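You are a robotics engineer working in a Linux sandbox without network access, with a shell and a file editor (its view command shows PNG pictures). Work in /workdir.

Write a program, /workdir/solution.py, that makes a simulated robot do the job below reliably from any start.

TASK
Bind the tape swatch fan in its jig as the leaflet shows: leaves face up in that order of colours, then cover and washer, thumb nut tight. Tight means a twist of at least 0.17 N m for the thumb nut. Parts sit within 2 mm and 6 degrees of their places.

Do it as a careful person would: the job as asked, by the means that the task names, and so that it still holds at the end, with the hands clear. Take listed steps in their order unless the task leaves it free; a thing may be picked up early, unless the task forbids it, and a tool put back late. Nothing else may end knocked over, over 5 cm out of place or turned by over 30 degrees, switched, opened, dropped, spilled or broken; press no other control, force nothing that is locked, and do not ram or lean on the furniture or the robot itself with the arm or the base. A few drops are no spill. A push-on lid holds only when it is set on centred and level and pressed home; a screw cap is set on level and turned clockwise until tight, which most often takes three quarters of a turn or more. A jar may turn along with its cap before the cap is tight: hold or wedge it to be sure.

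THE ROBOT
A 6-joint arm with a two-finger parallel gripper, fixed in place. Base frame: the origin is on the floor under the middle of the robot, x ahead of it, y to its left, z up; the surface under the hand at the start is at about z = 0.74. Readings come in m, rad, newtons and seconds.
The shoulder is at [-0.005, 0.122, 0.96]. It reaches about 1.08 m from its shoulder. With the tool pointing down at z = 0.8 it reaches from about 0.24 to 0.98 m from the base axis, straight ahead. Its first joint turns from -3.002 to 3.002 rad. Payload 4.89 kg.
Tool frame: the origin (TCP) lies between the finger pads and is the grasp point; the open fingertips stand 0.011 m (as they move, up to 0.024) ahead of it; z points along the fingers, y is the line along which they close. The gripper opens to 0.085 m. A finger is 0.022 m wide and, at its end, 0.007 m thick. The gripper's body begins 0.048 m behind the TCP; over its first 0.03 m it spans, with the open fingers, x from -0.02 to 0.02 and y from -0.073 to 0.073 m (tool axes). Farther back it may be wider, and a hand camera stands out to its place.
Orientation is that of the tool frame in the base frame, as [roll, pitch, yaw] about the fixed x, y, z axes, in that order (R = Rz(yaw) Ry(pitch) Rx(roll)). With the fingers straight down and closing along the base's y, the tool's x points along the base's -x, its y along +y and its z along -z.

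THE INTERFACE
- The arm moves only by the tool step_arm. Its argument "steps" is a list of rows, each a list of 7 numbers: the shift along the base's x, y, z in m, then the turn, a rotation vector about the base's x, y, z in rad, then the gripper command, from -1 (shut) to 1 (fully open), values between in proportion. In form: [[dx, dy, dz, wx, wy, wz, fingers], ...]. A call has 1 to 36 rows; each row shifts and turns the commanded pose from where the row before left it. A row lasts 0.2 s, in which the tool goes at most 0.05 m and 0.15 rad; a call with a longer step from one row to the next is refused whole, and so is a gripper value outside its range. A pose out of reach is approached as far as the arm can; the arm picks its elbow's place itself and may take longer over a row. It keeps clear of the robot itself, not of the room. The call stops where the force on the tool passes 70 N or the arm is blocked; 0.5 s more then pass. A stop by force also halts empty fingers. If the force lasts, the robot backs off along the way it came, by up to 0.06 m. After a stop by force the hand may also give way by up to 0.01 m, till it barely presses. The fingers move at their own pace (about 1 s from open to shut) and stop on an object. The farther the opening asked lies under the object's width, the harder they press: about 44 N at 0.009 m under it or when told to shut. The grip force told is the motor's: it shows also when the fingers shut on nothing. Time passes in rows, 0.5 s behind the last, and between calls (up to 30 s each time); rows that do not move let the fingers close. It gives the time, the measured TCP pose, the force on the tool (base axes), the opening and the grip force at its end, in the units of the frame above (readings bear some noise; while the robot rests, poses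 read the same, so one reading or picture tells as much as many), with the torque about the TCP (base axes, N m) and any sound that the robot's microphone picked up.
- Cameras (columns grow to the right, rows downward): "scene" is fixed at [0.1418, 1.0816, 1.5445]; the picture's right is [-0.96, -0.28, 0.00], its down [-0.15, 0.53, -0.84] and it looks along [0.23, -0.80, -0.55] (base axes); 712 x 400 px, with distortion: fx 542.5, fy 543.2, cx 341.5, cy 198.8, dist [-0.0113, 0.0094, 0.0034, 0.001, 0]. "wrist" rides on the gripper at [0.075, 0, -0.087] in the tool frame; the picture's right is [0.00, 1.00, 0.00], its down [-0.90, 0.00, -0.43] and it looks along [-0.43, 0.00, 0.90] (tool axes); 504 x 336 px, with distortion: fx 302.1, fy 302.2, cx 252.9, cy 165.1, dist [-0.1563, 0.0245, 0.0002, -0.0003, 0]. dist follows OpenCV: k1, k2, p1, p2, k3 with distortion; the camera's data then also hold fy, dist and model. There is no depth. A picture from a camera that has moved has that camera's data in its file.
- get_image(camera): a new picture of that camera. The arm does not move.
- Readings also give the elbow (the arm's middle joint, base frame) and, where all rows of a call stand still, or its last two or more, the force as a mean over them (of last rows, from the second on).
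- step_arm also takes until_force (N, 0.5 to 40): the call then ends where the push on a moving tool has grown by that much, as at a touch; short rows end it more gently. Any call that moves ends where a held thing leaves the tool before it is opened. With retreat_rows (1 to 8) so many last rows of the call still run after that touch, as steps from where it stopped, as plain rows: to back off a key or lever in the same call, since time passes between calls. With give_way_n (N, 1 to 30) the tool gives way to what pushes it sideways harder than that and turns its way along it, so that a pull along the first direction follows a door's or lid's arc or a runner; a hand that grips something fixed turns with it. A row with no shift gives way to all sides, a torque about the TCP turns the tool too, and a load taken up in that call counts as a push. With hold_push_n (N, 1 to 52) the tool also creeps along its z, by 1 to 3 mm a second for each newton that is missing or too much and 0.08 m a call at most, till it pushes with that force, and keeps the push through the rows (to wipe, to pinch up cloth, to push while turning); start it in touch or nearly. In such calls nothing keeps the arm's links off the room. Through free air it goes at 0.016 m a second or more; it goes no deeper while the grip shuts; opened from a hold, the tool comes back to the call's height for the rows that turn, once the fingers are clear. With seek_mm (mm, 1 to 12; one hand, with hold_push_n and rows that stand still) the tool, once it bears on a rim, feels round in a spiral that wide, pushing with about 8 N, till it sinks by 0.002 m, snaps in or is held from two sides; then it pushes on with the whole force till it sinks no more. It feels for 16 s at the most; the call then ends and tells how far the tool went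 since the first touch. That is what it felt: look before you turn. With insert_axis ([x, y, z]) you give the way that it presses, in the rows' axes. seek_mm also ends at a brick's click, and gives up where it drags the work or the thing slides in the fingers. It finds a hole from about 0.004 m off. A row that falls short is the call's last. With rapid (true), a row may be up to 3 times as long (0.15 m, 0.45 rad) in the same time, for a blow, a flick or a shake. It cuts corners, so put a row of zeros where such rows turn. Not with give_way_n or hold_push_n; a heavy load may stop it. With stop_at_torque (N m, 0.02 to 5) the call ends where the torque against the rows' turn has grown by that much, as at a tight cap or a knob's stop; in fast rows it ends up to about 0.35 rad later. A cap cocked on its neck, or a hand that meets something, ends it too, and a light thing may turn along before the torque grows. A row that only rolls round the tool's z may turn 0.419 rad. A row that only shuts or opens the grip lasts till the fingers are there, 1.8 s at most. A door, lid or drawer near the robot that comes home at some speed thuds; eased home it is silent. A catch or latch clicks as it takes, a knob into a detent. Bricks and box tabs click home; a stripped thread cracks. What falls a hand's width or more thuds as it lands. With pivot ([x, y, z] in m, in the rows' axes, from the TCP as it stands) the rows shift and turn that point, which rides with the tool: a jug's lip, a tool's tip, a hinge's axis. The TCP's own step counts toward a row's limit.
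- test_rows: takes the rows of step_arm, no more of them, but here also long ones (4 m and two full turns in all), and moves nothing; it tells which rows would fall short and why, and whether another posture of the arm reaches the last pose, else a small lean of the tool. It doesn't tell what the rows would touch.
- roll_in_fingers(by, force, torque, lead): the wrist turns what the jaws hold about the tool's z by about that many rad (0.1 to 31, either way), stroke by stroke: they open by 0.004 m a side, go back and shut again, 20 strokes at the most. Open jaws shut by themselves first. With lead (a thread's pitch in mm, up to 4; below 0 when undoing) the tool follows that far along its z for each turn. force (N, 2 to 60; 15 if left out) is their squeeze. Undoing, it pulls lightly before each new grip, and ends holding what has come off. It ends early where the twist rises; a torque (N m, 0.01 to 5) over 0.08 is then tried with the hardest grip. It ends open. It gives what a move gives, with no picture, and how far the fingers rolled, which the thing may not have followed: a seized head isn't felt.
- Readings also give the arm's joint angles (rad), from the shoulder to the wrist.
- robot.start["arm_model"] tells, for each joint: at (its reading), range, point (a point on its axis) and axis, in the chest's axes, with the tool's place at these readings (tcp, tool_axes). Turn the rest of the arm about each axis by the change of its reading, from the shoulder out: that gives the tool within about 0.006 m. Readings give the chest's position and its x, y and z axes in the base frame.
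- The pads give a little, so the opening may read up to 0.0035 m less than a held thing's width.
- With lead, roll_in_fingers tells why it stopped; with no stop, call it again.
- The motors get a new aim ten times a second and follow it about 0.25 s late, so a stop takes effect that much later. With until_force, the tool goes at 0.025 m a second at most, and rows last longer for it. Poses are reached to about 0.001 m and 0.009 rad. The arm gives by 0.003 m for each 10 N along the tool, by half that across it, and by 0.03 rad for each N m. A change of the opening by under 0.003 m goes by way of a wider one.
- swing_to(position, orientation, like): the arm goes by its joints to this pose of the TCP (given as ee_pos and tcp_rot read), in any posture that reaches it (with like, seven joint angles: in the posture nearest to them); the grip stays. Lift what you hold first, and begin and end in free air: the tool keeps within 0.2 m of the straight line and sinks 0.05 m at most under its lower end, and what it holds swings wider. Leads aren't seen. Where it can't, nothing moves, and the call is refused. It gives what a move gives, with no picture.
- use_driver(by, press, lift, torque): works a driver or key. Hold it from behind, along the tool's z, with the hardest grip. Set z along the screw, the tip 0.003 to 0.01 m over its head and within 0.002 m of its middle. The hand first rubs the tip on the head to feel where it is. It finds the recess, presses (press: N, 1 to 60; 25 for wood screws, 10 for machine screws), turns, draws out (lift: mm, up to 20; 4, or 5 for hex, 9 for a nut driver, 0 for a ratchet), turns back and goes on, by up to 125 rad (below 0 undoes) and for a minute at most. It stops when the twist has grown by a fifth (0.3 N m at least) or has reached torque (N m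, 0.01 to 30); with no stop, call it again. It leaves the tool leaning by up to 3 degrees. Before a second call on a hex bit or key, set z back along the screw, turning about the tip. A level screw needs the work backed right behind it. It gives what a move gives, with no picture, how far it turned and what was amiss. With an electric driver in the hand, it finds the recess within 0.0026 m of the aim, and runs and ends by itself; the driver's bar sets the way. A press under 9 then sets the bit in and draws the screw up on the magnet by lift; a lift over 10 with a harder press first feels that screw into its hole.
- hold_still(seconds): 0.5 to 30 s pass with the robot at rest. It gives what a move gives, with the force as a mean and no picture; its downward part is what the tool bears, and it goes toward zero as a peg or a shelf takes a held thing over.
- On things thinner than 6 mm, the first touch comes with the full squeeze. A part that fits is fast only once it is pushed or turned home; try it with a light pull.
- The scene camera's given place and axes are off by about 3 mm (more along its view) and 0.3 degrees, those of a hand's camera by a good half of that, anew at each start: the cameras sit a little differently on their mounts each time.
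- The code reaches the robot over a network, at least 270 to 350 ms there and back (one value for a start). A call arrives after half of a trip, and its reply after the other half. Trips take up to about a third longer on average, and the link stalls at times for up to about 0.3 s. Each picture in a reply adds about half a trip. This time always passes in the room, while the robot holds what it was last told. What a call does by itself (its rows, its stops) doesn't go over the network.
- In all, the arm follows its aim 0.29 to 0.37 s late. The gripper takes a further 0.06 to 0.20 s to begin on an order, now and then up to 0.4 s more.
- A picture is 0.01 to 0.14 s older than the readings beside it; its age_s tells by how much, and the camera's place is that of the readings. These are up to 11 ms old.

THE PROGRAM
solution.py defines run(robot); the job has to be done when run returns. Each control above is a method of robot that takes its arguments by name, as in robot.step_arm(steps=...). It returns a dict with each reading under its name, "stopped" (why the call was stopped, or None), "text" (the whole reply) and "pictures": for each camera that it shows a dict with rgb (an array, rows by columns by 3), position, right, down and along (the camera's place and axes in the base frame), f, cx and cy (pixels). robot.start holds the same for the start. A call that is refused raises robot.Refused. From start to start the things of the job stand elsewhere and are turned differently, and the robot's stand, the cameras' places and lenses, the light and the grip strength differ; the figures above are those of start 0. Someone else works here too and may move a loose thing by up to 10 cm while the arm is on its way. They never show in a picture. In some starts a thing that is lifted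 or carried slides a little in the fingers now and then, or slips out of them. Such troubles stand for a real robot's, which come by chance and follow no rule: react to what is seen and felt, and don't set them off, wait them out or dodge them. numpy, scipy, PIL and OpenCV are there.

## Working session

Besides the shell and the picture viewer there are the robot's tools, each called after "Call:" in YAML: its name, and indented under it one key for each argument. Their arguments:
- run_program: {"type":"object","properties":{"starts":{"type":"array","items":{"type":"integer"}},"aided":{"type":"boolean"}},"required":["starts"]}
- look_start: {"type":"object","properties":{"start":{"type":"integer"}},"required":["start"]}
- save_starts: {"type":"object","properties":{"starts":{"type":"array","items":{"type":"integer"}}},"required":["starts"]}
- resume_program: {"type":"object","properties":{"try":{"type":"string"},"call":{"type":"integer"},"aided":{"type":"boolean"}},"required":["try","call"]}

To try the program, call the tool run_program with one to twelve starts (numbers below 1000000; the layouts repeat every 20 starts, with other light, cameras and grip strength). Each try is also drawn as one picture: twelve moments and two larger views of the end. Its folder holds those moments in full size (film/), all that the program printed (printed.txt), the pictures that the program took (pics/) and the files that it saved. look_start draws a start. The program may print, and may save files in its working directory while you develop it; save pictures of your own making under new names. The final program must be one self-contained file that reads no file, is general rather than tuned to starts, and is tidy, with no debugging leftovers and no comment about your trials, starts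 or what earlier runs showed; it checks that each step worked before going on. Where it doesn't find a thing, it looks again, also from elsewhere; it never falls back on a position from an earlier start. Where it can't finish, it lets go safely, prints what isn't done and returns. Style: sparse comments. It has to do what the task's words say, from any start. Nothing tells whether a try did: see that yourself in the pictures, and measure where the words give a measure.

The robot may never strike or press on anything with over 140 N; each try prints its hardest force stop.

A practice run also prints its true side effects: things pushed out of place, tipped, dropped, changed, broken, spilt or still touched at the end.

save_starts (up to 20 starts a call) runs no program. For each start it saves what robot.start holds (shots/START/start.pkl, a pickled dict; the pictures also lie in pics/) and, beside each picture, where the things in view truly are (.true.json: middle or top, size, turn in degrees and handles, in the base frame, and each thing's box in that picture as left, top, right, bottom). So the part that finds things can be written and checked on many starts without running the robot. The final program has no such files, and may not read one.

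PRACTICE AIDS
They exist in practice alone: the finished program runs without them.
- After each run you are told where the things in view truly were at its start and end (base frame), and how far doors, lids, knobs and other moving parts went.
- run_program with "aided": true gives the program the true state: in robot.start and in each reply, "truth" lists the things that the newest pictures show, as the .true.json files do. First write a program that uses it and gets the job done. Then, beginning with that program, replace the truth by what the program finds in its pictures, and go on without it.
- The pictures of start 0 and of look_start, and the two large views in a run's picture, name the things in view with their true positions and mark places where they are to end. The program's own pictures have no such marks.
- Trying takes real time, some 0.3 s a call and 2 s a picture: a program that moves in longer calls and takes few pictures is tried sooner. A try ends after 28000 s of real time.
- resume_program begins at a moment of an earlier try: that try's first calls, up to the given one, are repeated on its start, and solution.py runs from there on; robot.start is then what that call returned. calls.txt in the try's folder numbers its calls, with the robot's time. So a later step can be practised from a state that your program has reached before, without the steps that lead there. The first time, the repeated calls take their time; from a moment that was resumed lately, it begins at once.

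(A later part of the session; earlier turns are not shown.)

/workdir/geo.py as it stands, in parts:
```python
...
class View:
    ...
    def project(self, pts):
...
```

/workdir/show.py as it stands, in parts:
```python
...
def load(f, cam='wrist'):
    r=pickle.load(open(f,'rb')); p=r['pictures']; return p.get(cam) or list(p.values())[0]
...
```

Call:
run_program:
  starts: [20,21,22,23,24,25,26,27,28,29]
  aided: true

```text
start 20: the program ran to its end; ended at 56 s after 33 calls; force stops 0; side effects: none; picture: runs/010_start20/film.png
truly, at the start (base frame, m): swatch leaf middle [0.547, -0.198, 0.753], turned -90.0 degrees; swatch leaf middle [0.436, 0.266, 0.753], turned -82.0 degrees; swatch leaf middle [0.62, -0.193, 0.753], turned -86.0 degrees; swatch leaf middle [0.507, 0.278, 0.753], turned -84.0 degrees; swatch leaf middle [0.328, -0.204, 0.753], turned -88.0 degrees; swatch leaf middle [0.579, 0.291, 0.753], turned -80.0 degrees; swatch leaf middle [0.401, -0.199, 0.753], turned -90.0 degrees; swatch leaf middle [0.362, 0.262, 0.753], turned -82.0 degrees; swatch leaf middle [0.474, -0.203, 0.753], turned -86.0 degrees; front cover middle [0.653, 0.295, 0.754], turned -82.0 degrees; nylon washer middle [0.401, 0.031, 0.763], turned 88.0 degrees; thumb nut middle [0.327, -0.025, 0.746], turned 51.0 degrees; drying rest middle [0.474, -0.205, 0.746], turned -88.0 degrees; leaflet middle [0.774, -0.053, 0.873], turned -93.0 degrees; back board middle [0.508, 0.005, 0.772], turned -90.0 degrees; peg block middle [0.4, -0.001, 0.753], turned -92.0 degrees
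truly, at the end (base frame, m): swatch leaf middle [0.547, -0.198, 0.753], turned -90.0 degrees; swatch leaf middle [0.436, 0.266, 0.753], turned -82.0 degrees; swatch leaf middle [0.62, -0.193, 0.753], turned -86.0 degrees; swatch leaf middle [0.507, 0.278, 0.753], turned -84.0 degrees; swatch leaf middle [0.328, -0.204, 0.753], turned -88.0 degrees; swatch leaf middle [0.579, 0.291, 0.753], turned -80.0 degrees; swatch leaf middle [0.401, -0.199, 0.753], turned -90.0 degrees; swatch leaf middle [0.362, 0.262, 0.753], turned -82.0 degrees; swatch leaf middle [0.474, -0.203, 0.753], turned -86.0 degrees; front cover middle [0.653, 0.295, 0.754], turned -82.0 degrees; nylon washer middle [0.401, 0.031, 0.763], turned 88.0 degrees; thumb nut middle [0.327, -0.025, 0.746], turned 51.0 degrees; peg block middle [0.4, -0.001, 0.753], turned -92.0 degrees; back board middle [0.508, 0.005, 0.772], turned -90.0 degrees; drying rest middle [0.474, -0.205, 0.746], turned -88.0 degrees; drying rest middle [0.508, 0.274, 0.746], turned -82.0 degrees

start 21: the program crashed; ended at 12 s after 8 calls; force stops 0; side effects: none; picture: runs/010_start21/film.png
truly, at the start (base frame, m): swatch leaf middle [0.751, -0.406, 0.753], turned -91.0 degrees; swatch leaf middle [0.594, 0.14, 0.753], turned -101.0 degrees; swatch leaf middle [0.824, -0.402, 0.753], turned -87.0 degrees; swatch leaf middle [0.666, 0.128, 0.753], turned -103.0 degrees; swatch leaf middle [0.532, -0.408, 0.753], turned -89.0 degrees; swatch leaf middle [0.738, 0.117, 0.753], turned -99.0 degrees; swatch leaf middle [0.605, -0.404, 0.753], turned -91.0 degrees; swatch leaf middle [0.523, 0.16, 0.753], turned -101.0 degrees; swatch leaf middle [0.678, -0.41, 0.753], turned -87.0 degrees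; front cover middle [0.809, 0.097, 0.754], turned -101.0 degrees; nylon washer middle [0.569, -0.112, 0.763], turned 65.0 degrees; thumb nut middle [0.62, -0.006, 0.746], turned -103.0 degrees; peg block middle [0.556, -0.141, 0.753], turned -115.0 degrees; back board middle [0.708, -0.145, 0.772], turned -90.0 degrees; drying rest middle [0.678, -0.412, 0.746], turned -89.0 degrees
truly, at the end (base frame, m): swatch leaf middle [0.751, -0.406, 0.753], turned -91.0 degrees; swatch leaf middle [0.594, 0.14, 0.753], turned -101.0 degrees; swatch leaf middle [0.824, -0.402, 0.753], turned -87.0 degrees; swatch leaf middle [0.666, 0.128, 0.753], turned -103.0 degrees; swatch leaf middle [0.532, -0.408, 0.753], turned -89.0 degrees; swatch leaf middle [0.738, 0.117, 0.753], turned -99.0 degrees; swatch leaf middle [0.605, -0.404, 0.753], turned -91.0 degrees; swatch leaf middle [0.523, 0.16, 0.753], turned -101.0 degrees; swatch leaf middle [0.678, -0.41, 0.753], turned -87.0 degrees; front cover middle [0.809, 0.097, 0.754], turned -101.0 degrees; nylon washer middle [0.569, -0.112, 0.763], turned 65.0 degrees; thumb nut middle [0.62, -0.006, 0.746], turned -103.0 degrees; drying rest middle [0.678, -0.412, 0.746], turned -89.0 degrees; peg block middle [0.556, -0.141, 0.753], turned -115.0 degrees; back board middle [0.708, -0.145, 0.772], turned -90.0 degrees
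Traceback (most recent call last):
  File "solution.py", line 46, in run
    R = down(0, np.radians(25)); L = np.array(T['leaflet']['centre'])
                                              ~^^^^^^^^^^^
KeyError: 'leaflet'

start 22: the program ran to its end; ended at 57 s after 33 calls; force stops 0; side effects: none; picture: runs/010_start22/film.png
truly, at the start (base frame, m): swatch leaf middle [0.53, -0.44, 0.753], turned -114.0 degrees; swatch leaf middle [0.422, 0.109, 0.753], turned -71.0 degrees; swatch leaf middle [0.599, -0.464, 0.753], turned -110.0 degrees; swatch leaf middle [0.49, 0.135, 0.753], turned -73.0 degrees; swatch leaf middle [0.326, -0.359, 0.753], turned -112.0 degrees; swatch leaf middle [0.558, 0.162, 0.753], turned -69.0 degrees; swatch leaf middle [0.395, -0.383, 0.753], turned -114.0 degrees; swatch leaf middle [0.351, 0.091, 0.753], turned -71.0 degrees; swatch leaf middle [0.461, -0.416, 0.753], turned -110.0 degrees; front cover middle [0.629, 0.18, 0.754], turned -71.0 degrees; nylon washer middle [0.397, -0.087, 0.763], turned 96.0 degrees; thumb nut middle [0.334, -0.223, 0.746], turned 120.0 degrees; drying rest middle [0.46, -0.418, 0.746], turned -112.0 degrees
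truly, at the end (base frame, m): swatch leaf middle [0.53, -0.44, 0.753], turned -114.0 degrees; swatch leaf middle [0.422, 0.109, 0.753], turned -71.0 degrees; swatch leaf middle [0.599, -0.464, 0.753], turned -110.0 degrees; swatch leaf middle [0.49, 0.135, 0.753], turned -73.0 degrees; swatch leaf middle [0.326, -0.359, 0.753], turned -112.0 degrees; swatch leaf middle [0.558, 0.162, 0.753], turned -69.0 degrees; swatch leaf middle [0.395, -0.383, 0.753], turned -114.0 degrees; swatch leaf middle [0.351, 0.091, 0.753], turned -71.0 degrees; swatch leaf middle [0.461, -0.416, 0.753], turned -110.0 degrees; front cover middle [0.629, 0.18, 0.754], turned -71.0 degrees; nylon washer middle [0.397, -0.087, 0.763], turned 96.0 degrees; thumb nut middle [0.334, -0.223, 0.746], turned 120.0 degrees; peg block middle [0.4, -0.119, 0.753], turned -84.0 degrees; back board middle [0.508, -0.145, 0.772], turned -90.0 degrees; drying rest middle [0.46, -0.418, 0.746], turned -112.0 degrees; drying rest middle [0.491, 0.13, 0.746], turned -71.0 degrees

start 23: the program ran to its end; ended at 56 s after 33 calls; force stops 0; side effects: none; picture: runs/010_start23/film.png
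truly, at the start (base frame, m): swatch leaf middle [0.592, -0.375, 0.753], turned -93.0 degrees; swatch leaf middle [0.449, 0.122, 0.753], turned -94.0 degrees; swatch leaf middle [0.665, -0.373, 0.753], turned -89.0 degrees; swatch leaf middle [0.522, 0.12, 0.753], turned -96.0 degrees; swatch leaf middle [0.373, -0.37, 0.753], turned -91.0 degrees; swatch leaf middle [0.595, 0.118, 0.753], turned -92.0 degrees; swatch leaf middle [0.446, -0.369, 0.753], turned -93.0 degrees; swatch leaf middle [0.376, 0.133, 0.753], turned -94.0 degrees; swatch leaf middle [0.518, -0.376, 0.753], turned -89.0 degrees; front cover middle [0.667, 0.107, 0.754], turned -94.0 degrees; nylon washer middle [0.44, -0.092, 0.763], turned 53.0 degrees; thumb nut middle [0.367, -0.233, 0.746], turned 143.0 degrees; drying rest middle [0.518, -0.378, 0.746], turned -91.0 degrees; back board middle [0.558, -0.145, 0.772], turned -90.0 degrees; peg block middle [0.421, -0.118, 0.753], turned -127.0 degrees
truly, at the end (base frame, m): swatch leaf middle [0.592, -0.375, 0.753], turned -93.0 degrees; swatch leaf middle [0.449, 0.122, 0.753], turned -94.0 degrees; swatch leaf middle [0.665, -0.373, 0.753], turned -89.0 degrees; swatch leaf middle [0.522, 0.12, 0.753], turned -96.0 degrees; swatch leaf middle [0.373, -0.37, 0.753], turned -91.0 degrees; swatch leaf middle [0.595, 0.118, 0.753], turned -92.0 degrees; swatch leaf middle [0.446, -0.369, 0.753], turned -93.0 degrees; swatch leaf middle [0.376, 0.133, 0.753], turned -94.0 degrees; swatch leaf middle [0.518, -0.376, 0.753], turned -89.0 degrees; front cover middle [0.667, 0.107, 0.754], turned -94.0 degrees; nylon washer middle [0.44, -0.092, 0.763], turned 53.0 degrees; thumb nut middle [0.367, -0.233, 0.746], turned 143.0 degrees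; peg block middle [0.421, -0.118, 0.753], turned -127.0 degrees; back board middle [0.558, -0.145, 0.772], turned -90.0 degrees; drying rest middle [0.518, -0.378, 0.746], turned -91.0 degrees; drying rest middle [0.521, 0.115, 0.746], turned -94.0 degrees

start 24: the program crashed; ended at 13 s after 8 calls; force stops 0; side effects: none; picture: runs/010_start24/film.png
truly, at the start (base frame, m): swatch leaf middle [0.725, -0.405, 0.753], turned -94.0 degrees; swatch leaf middle [0.595, 0.097, 0.753], turned -102.0 degrees; swatch leaf middle [0.798, -0.405, 0.753], turned -90.0 degrees; swatch leaf middle [0.667, 0.085, 0.753], turned -104.0 degrees; swatch leaf middle [0.506, -0.398, 0.753], turned -92.0 degrees; swatch leaf middle [0.74, 0.073, 0.753], turned -100.0 degrees; swatch leaf middle [0.579, -0.397, 0.753], turned -94.0 degrees; swatch leaf middle [0.525, 0.118, 0.753], turned -102.0 degrees; swatch leaf middle [0.652, -0.406, 0.753], turned -90.0 degrees; front cover middle [0.81, 0.053, 0.754], turned -102.0 degrees; nylon washer middle [0.619, -0.106, 0.763], turned 88.0 degrees; thumb nut middle [0.532, -0.179, 0.746], turned -108.0 degrees; drying rest middle [0.666, 0.08, 0.746], turned -102.0 degrees; peg block middle [0.618, -0.138, 0.753], turned -92.0 degrees; back board middle [0.708, -0.195, 0.772], turned -90.0 degrees
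truly, at the end (base frame, m): swatch leaf middle [0.725, -0.405, 0.753], turned -94.0 degrees; swatch leaf middle [0.595, 0.097, 0.753], turned -102.0 degrees; swatch leaf middle [0.798, -0.405, 0.753], turned -90.0 degrees; swatch leaf middle [0.667, 0.085, 0.753], turned -104.0 degrees; swatch leaf middle [0.506, -0.398, 0.753], turned -92.0 degrees; swatch leaf middle [0.74, 0.073, 0.753], turned -100.0 degrees; swatch leaf middle [0.579, -0.397, 0.753], turned -94.0 degrees; swatch leaf middle [0.525, 0.118, 0.753], turned -102.0 degrees; swatch leaf middle [0.652, -0.406, 0.753], turned -90.0 degrees; front cover middle [0.81, 0.053, 0.754], turned -102.0 degrees; nylon washer middle [0.619, -0.106, 0.763], turned 88.0 degrees; thumb nut middle [0.532, -0.179, 0.746], turned -108.0 degrees; drying rest middle [0.652, -0.408, 0.746], turned -92.0 degrees; back board middle [0.708, -0.195, 0.772], turned -90.0 degrees; peg block middle [0.618, -0.138, 0.753], turned -92.0 degrees
Traceback (most recent call last):
  File "solution.py", line 46, in run
    R = down(0, np.radians(25)); L = np.array(T['leaflet']['centre'])
                                              ~^^^^^^^^^^^
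KeyError: 'leaflet'

start 25: the program ran to its end; ended at 55 s after 33 calls; force stops 0; side effects: none; picture: runs/010_start25/film.png
truly, at the start (base frame, m): swatch leaf middle [0.637, -0.298, 0.753], turned -86.0 degrees; swatch leaf middle [0.614, 0.153, 0.753], turned -82.0 degrees; swatch leaf middle [0.71, -0.288, 0.753], turned -82.0 degrees; swatch leaf middle [0.685, 0.167, 0.753], turned -84.0 degrees; swatch leaf middle [0.419, -0.32, 0.753], turned -84.0 degrees; swatch leaf middle [0.757, 0.181, 0.753], turned -80.0 degrees; swatch leaf middle [0.492, -0.31, 0.753], turned -86.0 degrees; swatch leaf middle [0.541, 0.149, 0.753], turned -82.0 degrees; swatch leaf middle [0.565, -0.309, 0.753], turned -82.0 degrees; front cover middle [0.83, 0.185, 0.754], turned -82.0 degrees; nylon washer middle [0.494, 0.005, 0.763], turned 91.0 degrees; thumb nut middle [0.618, 0.01, 0.752], turned -111.0 degrees; drying rest middle [0.565, -0.311, 0.746], turned -84.0 degrees; back board middle [0.608, -0.095, 0.772], turned -90.0 degrees; peg block middle [0.495, -0.027, 0.753], turned -89.0 degrees
truly, at the end (base frame, m): swatch leaf middle [0.637, -0.298, 0.753], turned -86.0 degrees; swatch leaf middle [0.614, 0.153, 0.753], turned -82.0 degrees; swatch leaf middle [0.71, -0.288, 0.753], turned -82.0 degrees; swatch leaf middle [0.685, 0.167, 0.753], turned -84.0 degrees; swatch leaf middle [0.419, -0.32, 0.753], turned -84.0 degrees; swatch leaf middle [0.757, 0.181, 0.753], turned -80.0 degrees; swatch leaf middle [0.492, -0.31, 0.753], turned -86.0 degrees; swatch leaf middle [0.541, 0.149, 0.753], turned -82.0 degrees; swatch leaf middle [0.565, -0.309, 0.753], turned -82.0 degrees; front cover middle [0.83, 0.185, 0.754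], turned -82.0 degrees; nylon washer middle [0.494, 0.005, 0.763], turned 91.0 degrees; thumb nut middle [0.618, 0.01, 0.752], turned -111.0 degrees; back board middle [0.608, -0.095, 0.772], turned -90.0 degrees; peg block middle [0.495, -0.027, 0.753], turned -89.0 degrees; drying rest middle [0.686, 0.162, 0.746], turned -82.0 degrees; leaflet middle [0.886, -0.172, 0.873], turned -90.0 degrees

start 26: the program ran to its end; ended at 58 s after 33 calls; force stops 0; side effects: none; picture: runs/010_start26/film.png
truly, at the start (base frame, m): swatch leaf middle [0.591, -0.392, 0.753], turned -91.0 degrees; swatch leaf middle [0.447, 0.103, 0.753], turned -77.0 degrees; swatch leaf middle [0.664, -0.387, 0.753], turned -87.0 degrees; swatch leaf middle [0.517, 0.122, 0.753], turned -79.0 degrees; swatch leaf middle [0.372, -0.397, 0.753], turned -89.0 degrees; swatch leaf middle [0.588, 0.141, 0.753], turned -75.0 degrees; swatch leaf middle [0.445, -0.392, 0.753], turned -91.0 degrees; swatch leaf middle [0.374, 0.093, 0.753], turned -77.0 degrees; swatch leaf middle [0.518, -0.397, 0.753], turned -87.0 degrees; front cover middle [0.66, 0.151, 0.754], turned -77.0 degrees; nylon washer middle [0.432, -0.086, 0.763], turned 94.0 degrees; thumb nut middle [0.372, -0.04, 0.746], turned -142.0 degrees; drying rest middle [0.519, 0.117, 0.746], turned -77.0 degrees; back board middle [0.558, -0.145, 0.772], turned -90.0 degrees; peg block middle [0.434, -0.118, 0.753], turned -86.0 degrees; leaflet middle [0.821, -0.155, 0.873], turned -90.0 degrees
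truly, at the end (base frame, m): swatch leaf middle [0.591, -0.392, 0.753], turned -91.0 degrees; swatch leaf middle [0.447, 0.103, 0.753], turned -77.0 degrees; swatch leaf middle [0.664, -0.387, 0.753], turned -87.0 degrees; swatch leaf middle [0.517, 0.122, 0.753], turned -79.0 degrees; swatch leaf middle [0.372, -0.397, 0.753], turned -89.0 degrees; swatch leaf middle [0.588, 0.141, 0.753], turned -75.0 degrees; swatch leaf middle [0.445, -0.392, 0.753], turned -91.0 degrees; swatch leaf middle [0.374, 0.093, 0.753], turned -77.0 degrees; swatch leaf middle [0.518, -0.397, 0.753], turned -87.0 degrees; front cover middle [0.66, 0.151, 0.754], turned -77.0 degrees; nylon washer middle [0.432, -0.086, 0.763], turned 94.0 degrees; thumb nut middle [0.372, -0.04, 0.746], turned -142.0 degrees; peg block middle [0.434, -0.118, 0.753], turned -86.0 degrees; back board middle [0.558, -0.145, 0.772], turned -90.0 degrees; drying rest middle [0.519, 0.117, 0.746], turned -77.0 degrees; drying rest middle [0.518, -0.399, 0.746], turned -89.0 degrees

start 27: the program ran to its end; ended at 58 s after 33 calls; force stops 0; side effects: none; picture: runs/010_start27/film.png
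truly, at the start (base frame, m): swatch leaf middle [0.532, -0.33, 0.753], turned -108.0 degrees; swatch leaf middle [0.393, 0.214, 0.753], turned -85.0 degrees; swatch leaf middle [0.603, -0.347, 0.753], turned -104.0 degrees; swatch leaf middle [0.465, 0.223, 0.753], turned -87.0 degrees; swatch leaf middle [0.321, -0.27, 0.753], turned -106.0 degrees; swatch leaf middle [0.538, 0.232, 0.753], turned -83.0 degrees; swatch leaf middle [0.392, -0.287, 0.753], turned -108.0 degrees; swatch leaf middle [0.319, 0.214, 0.753], turned -85.0 degrees; swatch leaf middle [0.461, -0.313, 0.753], turned -104.0 degrees; front cover middle [0.611, 0.232, 0.754], turned -85.0 degrees; nylon washer middle [0.341, 0.024, 0.763], turned 92.0 degrees; thumb nut middle [0.622, -0.107, 0.746], turned 110.0 degrees; drying rest middle [0.465, 0.218, 0.746], turned -85.0 degrees; peg block middle [0.342, -0.008, 0.753], turned -88.0 degrees; back board middle [0.508, -0.045, 0.772], turned -90.0 degrees
truly, at the end (base frame, m): swatch leaf middle [0.532, -0.33, 0.753], turned -108.0 degrees; swatch leaf middle [0.393, 0.214, 0.753], turned -85.0 degrees; swatch leaf middle [0.603, -0.347, 0.753], turned -104.0 degrees; swatch leaf middle [0.465, 0.223, 0.753], turned -87.0 degrees; swatch leaf middle [0.321, -0.27, 0.753], turned -106.0 degrees; swatch leaf middle [0.538, 0.232, 0.753], turned -83.0 degrees; swatch leaf middle [0.392, -0.287, 0.753], turned -108.0 degrees; swatch leaf middle [0.319, 0.214, 0.753], turned -85.0 degrees; swatch leaf middle [0.461, -0.313, 0.753], turned -104.0 degrees; front cover middle [0.611, 0.232, 0.754], turned -85.0 degrees; nylon washer middle [0.341, 0.024, 0.763], turned 92.0 degrees; thumb nut middle [0.622, -0.107, 0.746], turned 110.0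 degrees; leaflet middle [0.777, -0.038, 0.873], turned -89.0 degrees; back board middle [0.508, -0.045, 0.772], turned -90.0 degrees; drying rest middle [0.46, -0.315, 0.746], turned -106.0 degrees; peg block middle [0.342, -0.008, 0.753], turned -88.0 degrees

start 28: the program ran to its end; ended at 56 s after 33 calls; force stops 0; side effects: none; picture: runs/010_start28/film.png
truly, at the start (base frame, m): swatch leaf middle [0.631, -0.411, 0.753], turned -96.0 degrees; swatch leaf middle [0.489, 0.057, 0.753], turned -90.0 degrees; swatch leaf middle [0.704, -0.413, 0.753], turned -92.0 degrees; swatch leaf middle [0.562, 0.06, 0.753], turned -92.0 degrees; swatch leaf middle [0.412, -0.396, 0.753], turned -94.0 degrees; swatch leaf middle [0.635, 0.062, 0.753], turned -88.0 degrees; swatch leaf middle [0.485, -0.398, 0.753], turned -96.0 degrees; swatch leaf middle [0.416, 0.064, 0.753], turned -90.0 degrees; swatch leaf middle [0.558, -0.409, 0.753], turned -92.0 degrees; front cover middle [0.708, 0.056, 0.754], turned -90.0 degrees; nylon washer middle [0.497, -0.094, 0.763], turned 63.0 degrees; thumb nut middle [0.735, -0.242, 0.746], turned -88.0 degrees; drying rest middle [0.562, 0.055, 0.746], turned -90.0 degrees; peg block middle [0.483, -0.123, 0.753], turned -117.0 degrees; back board middle [0.608, -0.195, 0.772], turned -90.0 degrees; leaflet middle [0.867, -0.171, 0.873], turned -90.0 degrees
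truly, at the end (base frame, m): swatch leaf middle [0.631, -0.411, 0.753], turned -96.0 degrees; swatch leaf middle [0.489, 0.057, 0.753], turned -90.0 degrees; swatch leaf middle [0.704, -0.413, 0.753], turned -92.0 degrees; swatch leaf middle [0.562, 0.06, 0.753], turned -92.0 degrees; swatch leaf middle [0.412, -0.396, 0.753], turned -94.0 degrees; swatch leaf middle [0.635, 0.062, 0.753], turned -88.0 degrees; swatch leaf middle [0.485, -0.398, 0.753], turned -96.0 degrees; swatch leaf middle [0.416, 0.064, 0.753], turned -90.0 degrees; swatch leaf middle [0.558, -0.409, 0.753], turned -92.0 degrees; front cover middle [0.708, 0.056, 0.754], turned -90.0 degrees; nylon washer middle [0.497, -0.094, 0.763], turned 63.0 degrees; thumb nut middle [0.735, -0.242, 0.746], turned -88.0 degrees; leaflet middle [0.867, -0.171, 0.873], turned -90.0 degrees; back board middle [0.608, -0.195, 0.772], turned -90.0 degrees; drying rest middle [0.558, -0.411, 0.746], turned -94.0 degrees; peg block middle [0.483, -0.123, 0.753], turned -117.0 degrees

start 29: the program ran to its end; ended at 57 s after 33 calls; force stops 0; side effects: none; picture: runs/010_start29/film.png
truly, at the start (base frame, m): swatch leaf middle [0.596, -0.262, 0.753], turned -84.0 degrees; swatch leaf middle [0.436, 0.223, 0.753], turned -92.0 degrees; swatch leaf middle [0.668, -0.249, 0.753], turned -80.0 degrees; swatch leaf middle [0.509, 0.223, 0.753], turned -94.0 degrees; swatch leaf middle [0.379, -0.293, 0.753], turned -82.0 degrees; swatch leaf middle [0.582, 0.223, 0.753], turned -90.0 degrees; swatch leaf middle [0.451, -0.28, 0.753], turned -84.0 degrees; swatch leaf middle [0.363, 0.232, 0.753], turned -92.0 degrees; swatch leaf middle [0.524, -0.275, 0.753], turned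 -80.0 degrees; front cover middle [0.655, 0.214, 0.754], turned -92.0 degrees; nylon washer middle [0.458, 0.065, 0.763], turned 72.0 degrees; thumb nut middle [0.692, 0.063, 0.746], turned 163.0 degrees; drying rest middle [0.509, 0.218, 0.746], turned -92.0 degrees; peg block middle [0.448, 0.034, 0.753], turned -108.0 degrees; back board middle [0.558, -0.045, 0.772], turned -90.0 degrees
truly, at the end (base frame, m): swatch leaf middle [0.596, -0.262, 0.753], turned -84.0 degrees; swatch leaf middle [0.436, 0.223, 0.753], turned -92.0 degrees; swatch leaf middle [0.668, -0.249, 0.753], turned -80.0 degrees; swatch leaf middle [0.509, 0.223, 0.753], turned -94.0 degrees; swatch leaf middle [0.379, -0.293, 0.753], turned -82.0 degrees; swatch leaf middle [0.582, 0.223, 0.753], turned -90.0 degrees; swatch leaf middle [0.451, -0.28, 0.753], turned -84.0 degrees; swatch leaf middle [0.363, 0.232, 0.753], turned -92.0 degrees; swatch leaf middle [0.524, -0.275, 0.753], turned -80.0 degrees; front cover middle [0.655, 0.214, 0.754], turned -92.0 degrees; nylon washer middle [0.458, 0.065, 0.763], turned 72.0 degrees; thumb nut middle [0.692, 0.063, 0.746], turned 163.0 degrees; leaflet middle [0.831, -0.018, 0.873], turned -91.0 degrees; back board middle [0.558, -0.045, 0.772], turned -90.0 degrees; drying rest middle [0.509, 0.218, 0.746], turned -92.0 degrees; peg block middle [0.448, 0.034, 0.753], turned -108.0 degrees
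```

```bash
cd /workdir; cat > dv.py <<'E'
import glob, pickle, numpy as np, cv2
from geo import *
def rec(f): return pickle.load(open(f,'rb'))
def grid(ims, cols, out='v/a.png', gamma=1.0):
    H=max(i.shape[0] for i in ims); W=max(i.shape[1] for i in ims)
    ims=[cv2.copyMakeBorder(np.ascontiguousarray(i),0,H-i.shape[0],0,W-i.shape[1],0) for i in ims]
    while len(ims)%cols: ims.append(np.zeros_like(ims[0]))
    g=np.vstack([np.hstack(ims[i:i+cols]) for i in range(0,len(ims),cols)])
    cv2.imwrite(out,(255*(np.clip(g,0,255)/255.)**gamma).astype(np.uint8)[:,:,::-1])
FULL=[d for d in sorted(glob.glob('runs/010_*')) if glob.glob(d+'/nut2.pkl')]
E
python3 - <<'E'
from dv import *
ims=[]
for n,nm in (('nut0','thumb nut'),('nut1','thumb nut'),('nut2','thumb nut'),('washer0','nylon washer'),('washer1','nylon washer')):
  for d in FULL:
    r=rec(f'{d}/{n}.pkl'); v=View(r['pictures']['wrist']); t=[t for t in r['truth'] if t['name']==nm][0]
    u,w=v.project(t['centre']).astype(int); ims.append(cv2.resize(v.rgb[max(0,w-40):w+40,u-40:u+40],None,fx=2.3,fy=2.3,interpolation=cv2.INTER_CUBIC))
grid(ims,8)
top=cv2.imread('v/a.png')
grid([cv2.resize(rec(f'{d}/leaflet.pkl')['pictures']['wrist']['rgb'],(368,245)) for d in FULL[:4]],4,'v/b.png')
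cv2.imwrite('v/a.png',np.vstack([top,cv2.imread('v/b.png')]))
# colour statistics
import json
names='red orange yellow green teal blue purple pink brown cover'.split()
S={n:[] for n in names+['wood','board']}
def add(v,things):
    L=[t for t in things if t['name'] in('swatch leaf','front cover')]
    if len(L)!=10: return
    im=v.rgb.reshape(-1,3).astype(float)+1
    lg=np.log(im[:,[0,2]]/im[:,1:2]); ok=(abs(lg[:,0]-0.2)<0.2)&(abs(lg[:,1]+0.45)<0.25)&(im[:,1]>70)
    wood=np.median(lg[ok],0); S['wood'].append(np.r_[wood,np.median(im[ok,1])])
    for n,t in list(zip(names,L))+[('board',t) for t in things if t['name']=='back board']:
        p=np.array(t['centre']); p[2]=0.755
        for s in (-1,1):
            u,w=v.project(p+Rot.from_euler('z',t['yaw'],degrees=True).apply([-0.055,0.013*s,0])).round().astype(int)
            if 5<u<499 and 5<w<195:
                c=v.rgb[w-1:w+2,u-1:u+2].reshape(-1,3).mean(0)+1; S[n].append(np.r_[np.log(c[[0,2]]/c[1])-wood+[0.2,-0.45],c[1]])
for s in range(20): add(View(pickle.load(open(f'shots/{s}/start.pkl','rb'))['pictures']['wrist']),json.load(open(f'shots/{s}/pics/000_wrist.true.json'))['things'])
for f in glob.glob('runs/0[01][08]*/sv?.pkl'):
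    r=rec(f); add(View(r['pictures']['wrist']),r['truth'])
np.set_printoptions(precision=2,suppress=True,linewidth=200)
for n,x in S.items(): x=np.array(x); print(n,len(x),*np.percentile(x,[2,50,98],axis=0).T)
E
```

```text
red 41 [0.93 1.01 1.1 ] [-0.23 -0.16 -0.11] [38.   68.44 95.36]
orange 61 [0.33 0.52 0.68] [-0.99 -0.89 -0.78] [ 85.13 134.   195.22]
yellow 37 [0.1  0.16 0.28] [-1.36 -1.19 -0.9 ] [ 87.35 188.67 246.36]
green 68 [-0.53 -0.45 -0.4 ] [-0.79 -0.72 -0.67] [ 88.82 146.56 204.48]
teal 44 [-0.89 -0.79 -0.7 ] [-0.12 -0.08 -0.05] [ 74.63 128.72 184.34]
blue 61 [-0.35 -0.29 -0.24] [0.34 0.47 0.53] [ 59.71 102.11 144.29]
purple 48 [0.33 0.38 0.42] [0.44 0.52 0.6 ] [ 42.71  73.83 105.86]
pink 49 [0.27 0.41 0.58] [-0.04  0.04  0.08] [ 97.99 153.56 210.89]
brown 49 [0.36 0.41 0.44] [-0.48 -0.4  -0.34] [ 45.88  84.56 116.01]
cover 51 [0.03 0.08 0.12] [-0.13 -0.09 -0.05] [37.11 58.22 86.33]
wood 72 [0.09 0.17 0.23] [-0.49 -0.41 -0.3 ] [121.42 156.   202.74]
board 55 [0.29 0.37 0.44] [-0.84 -0.46 -0.31] [ 33.59  67.44 129.62]
```

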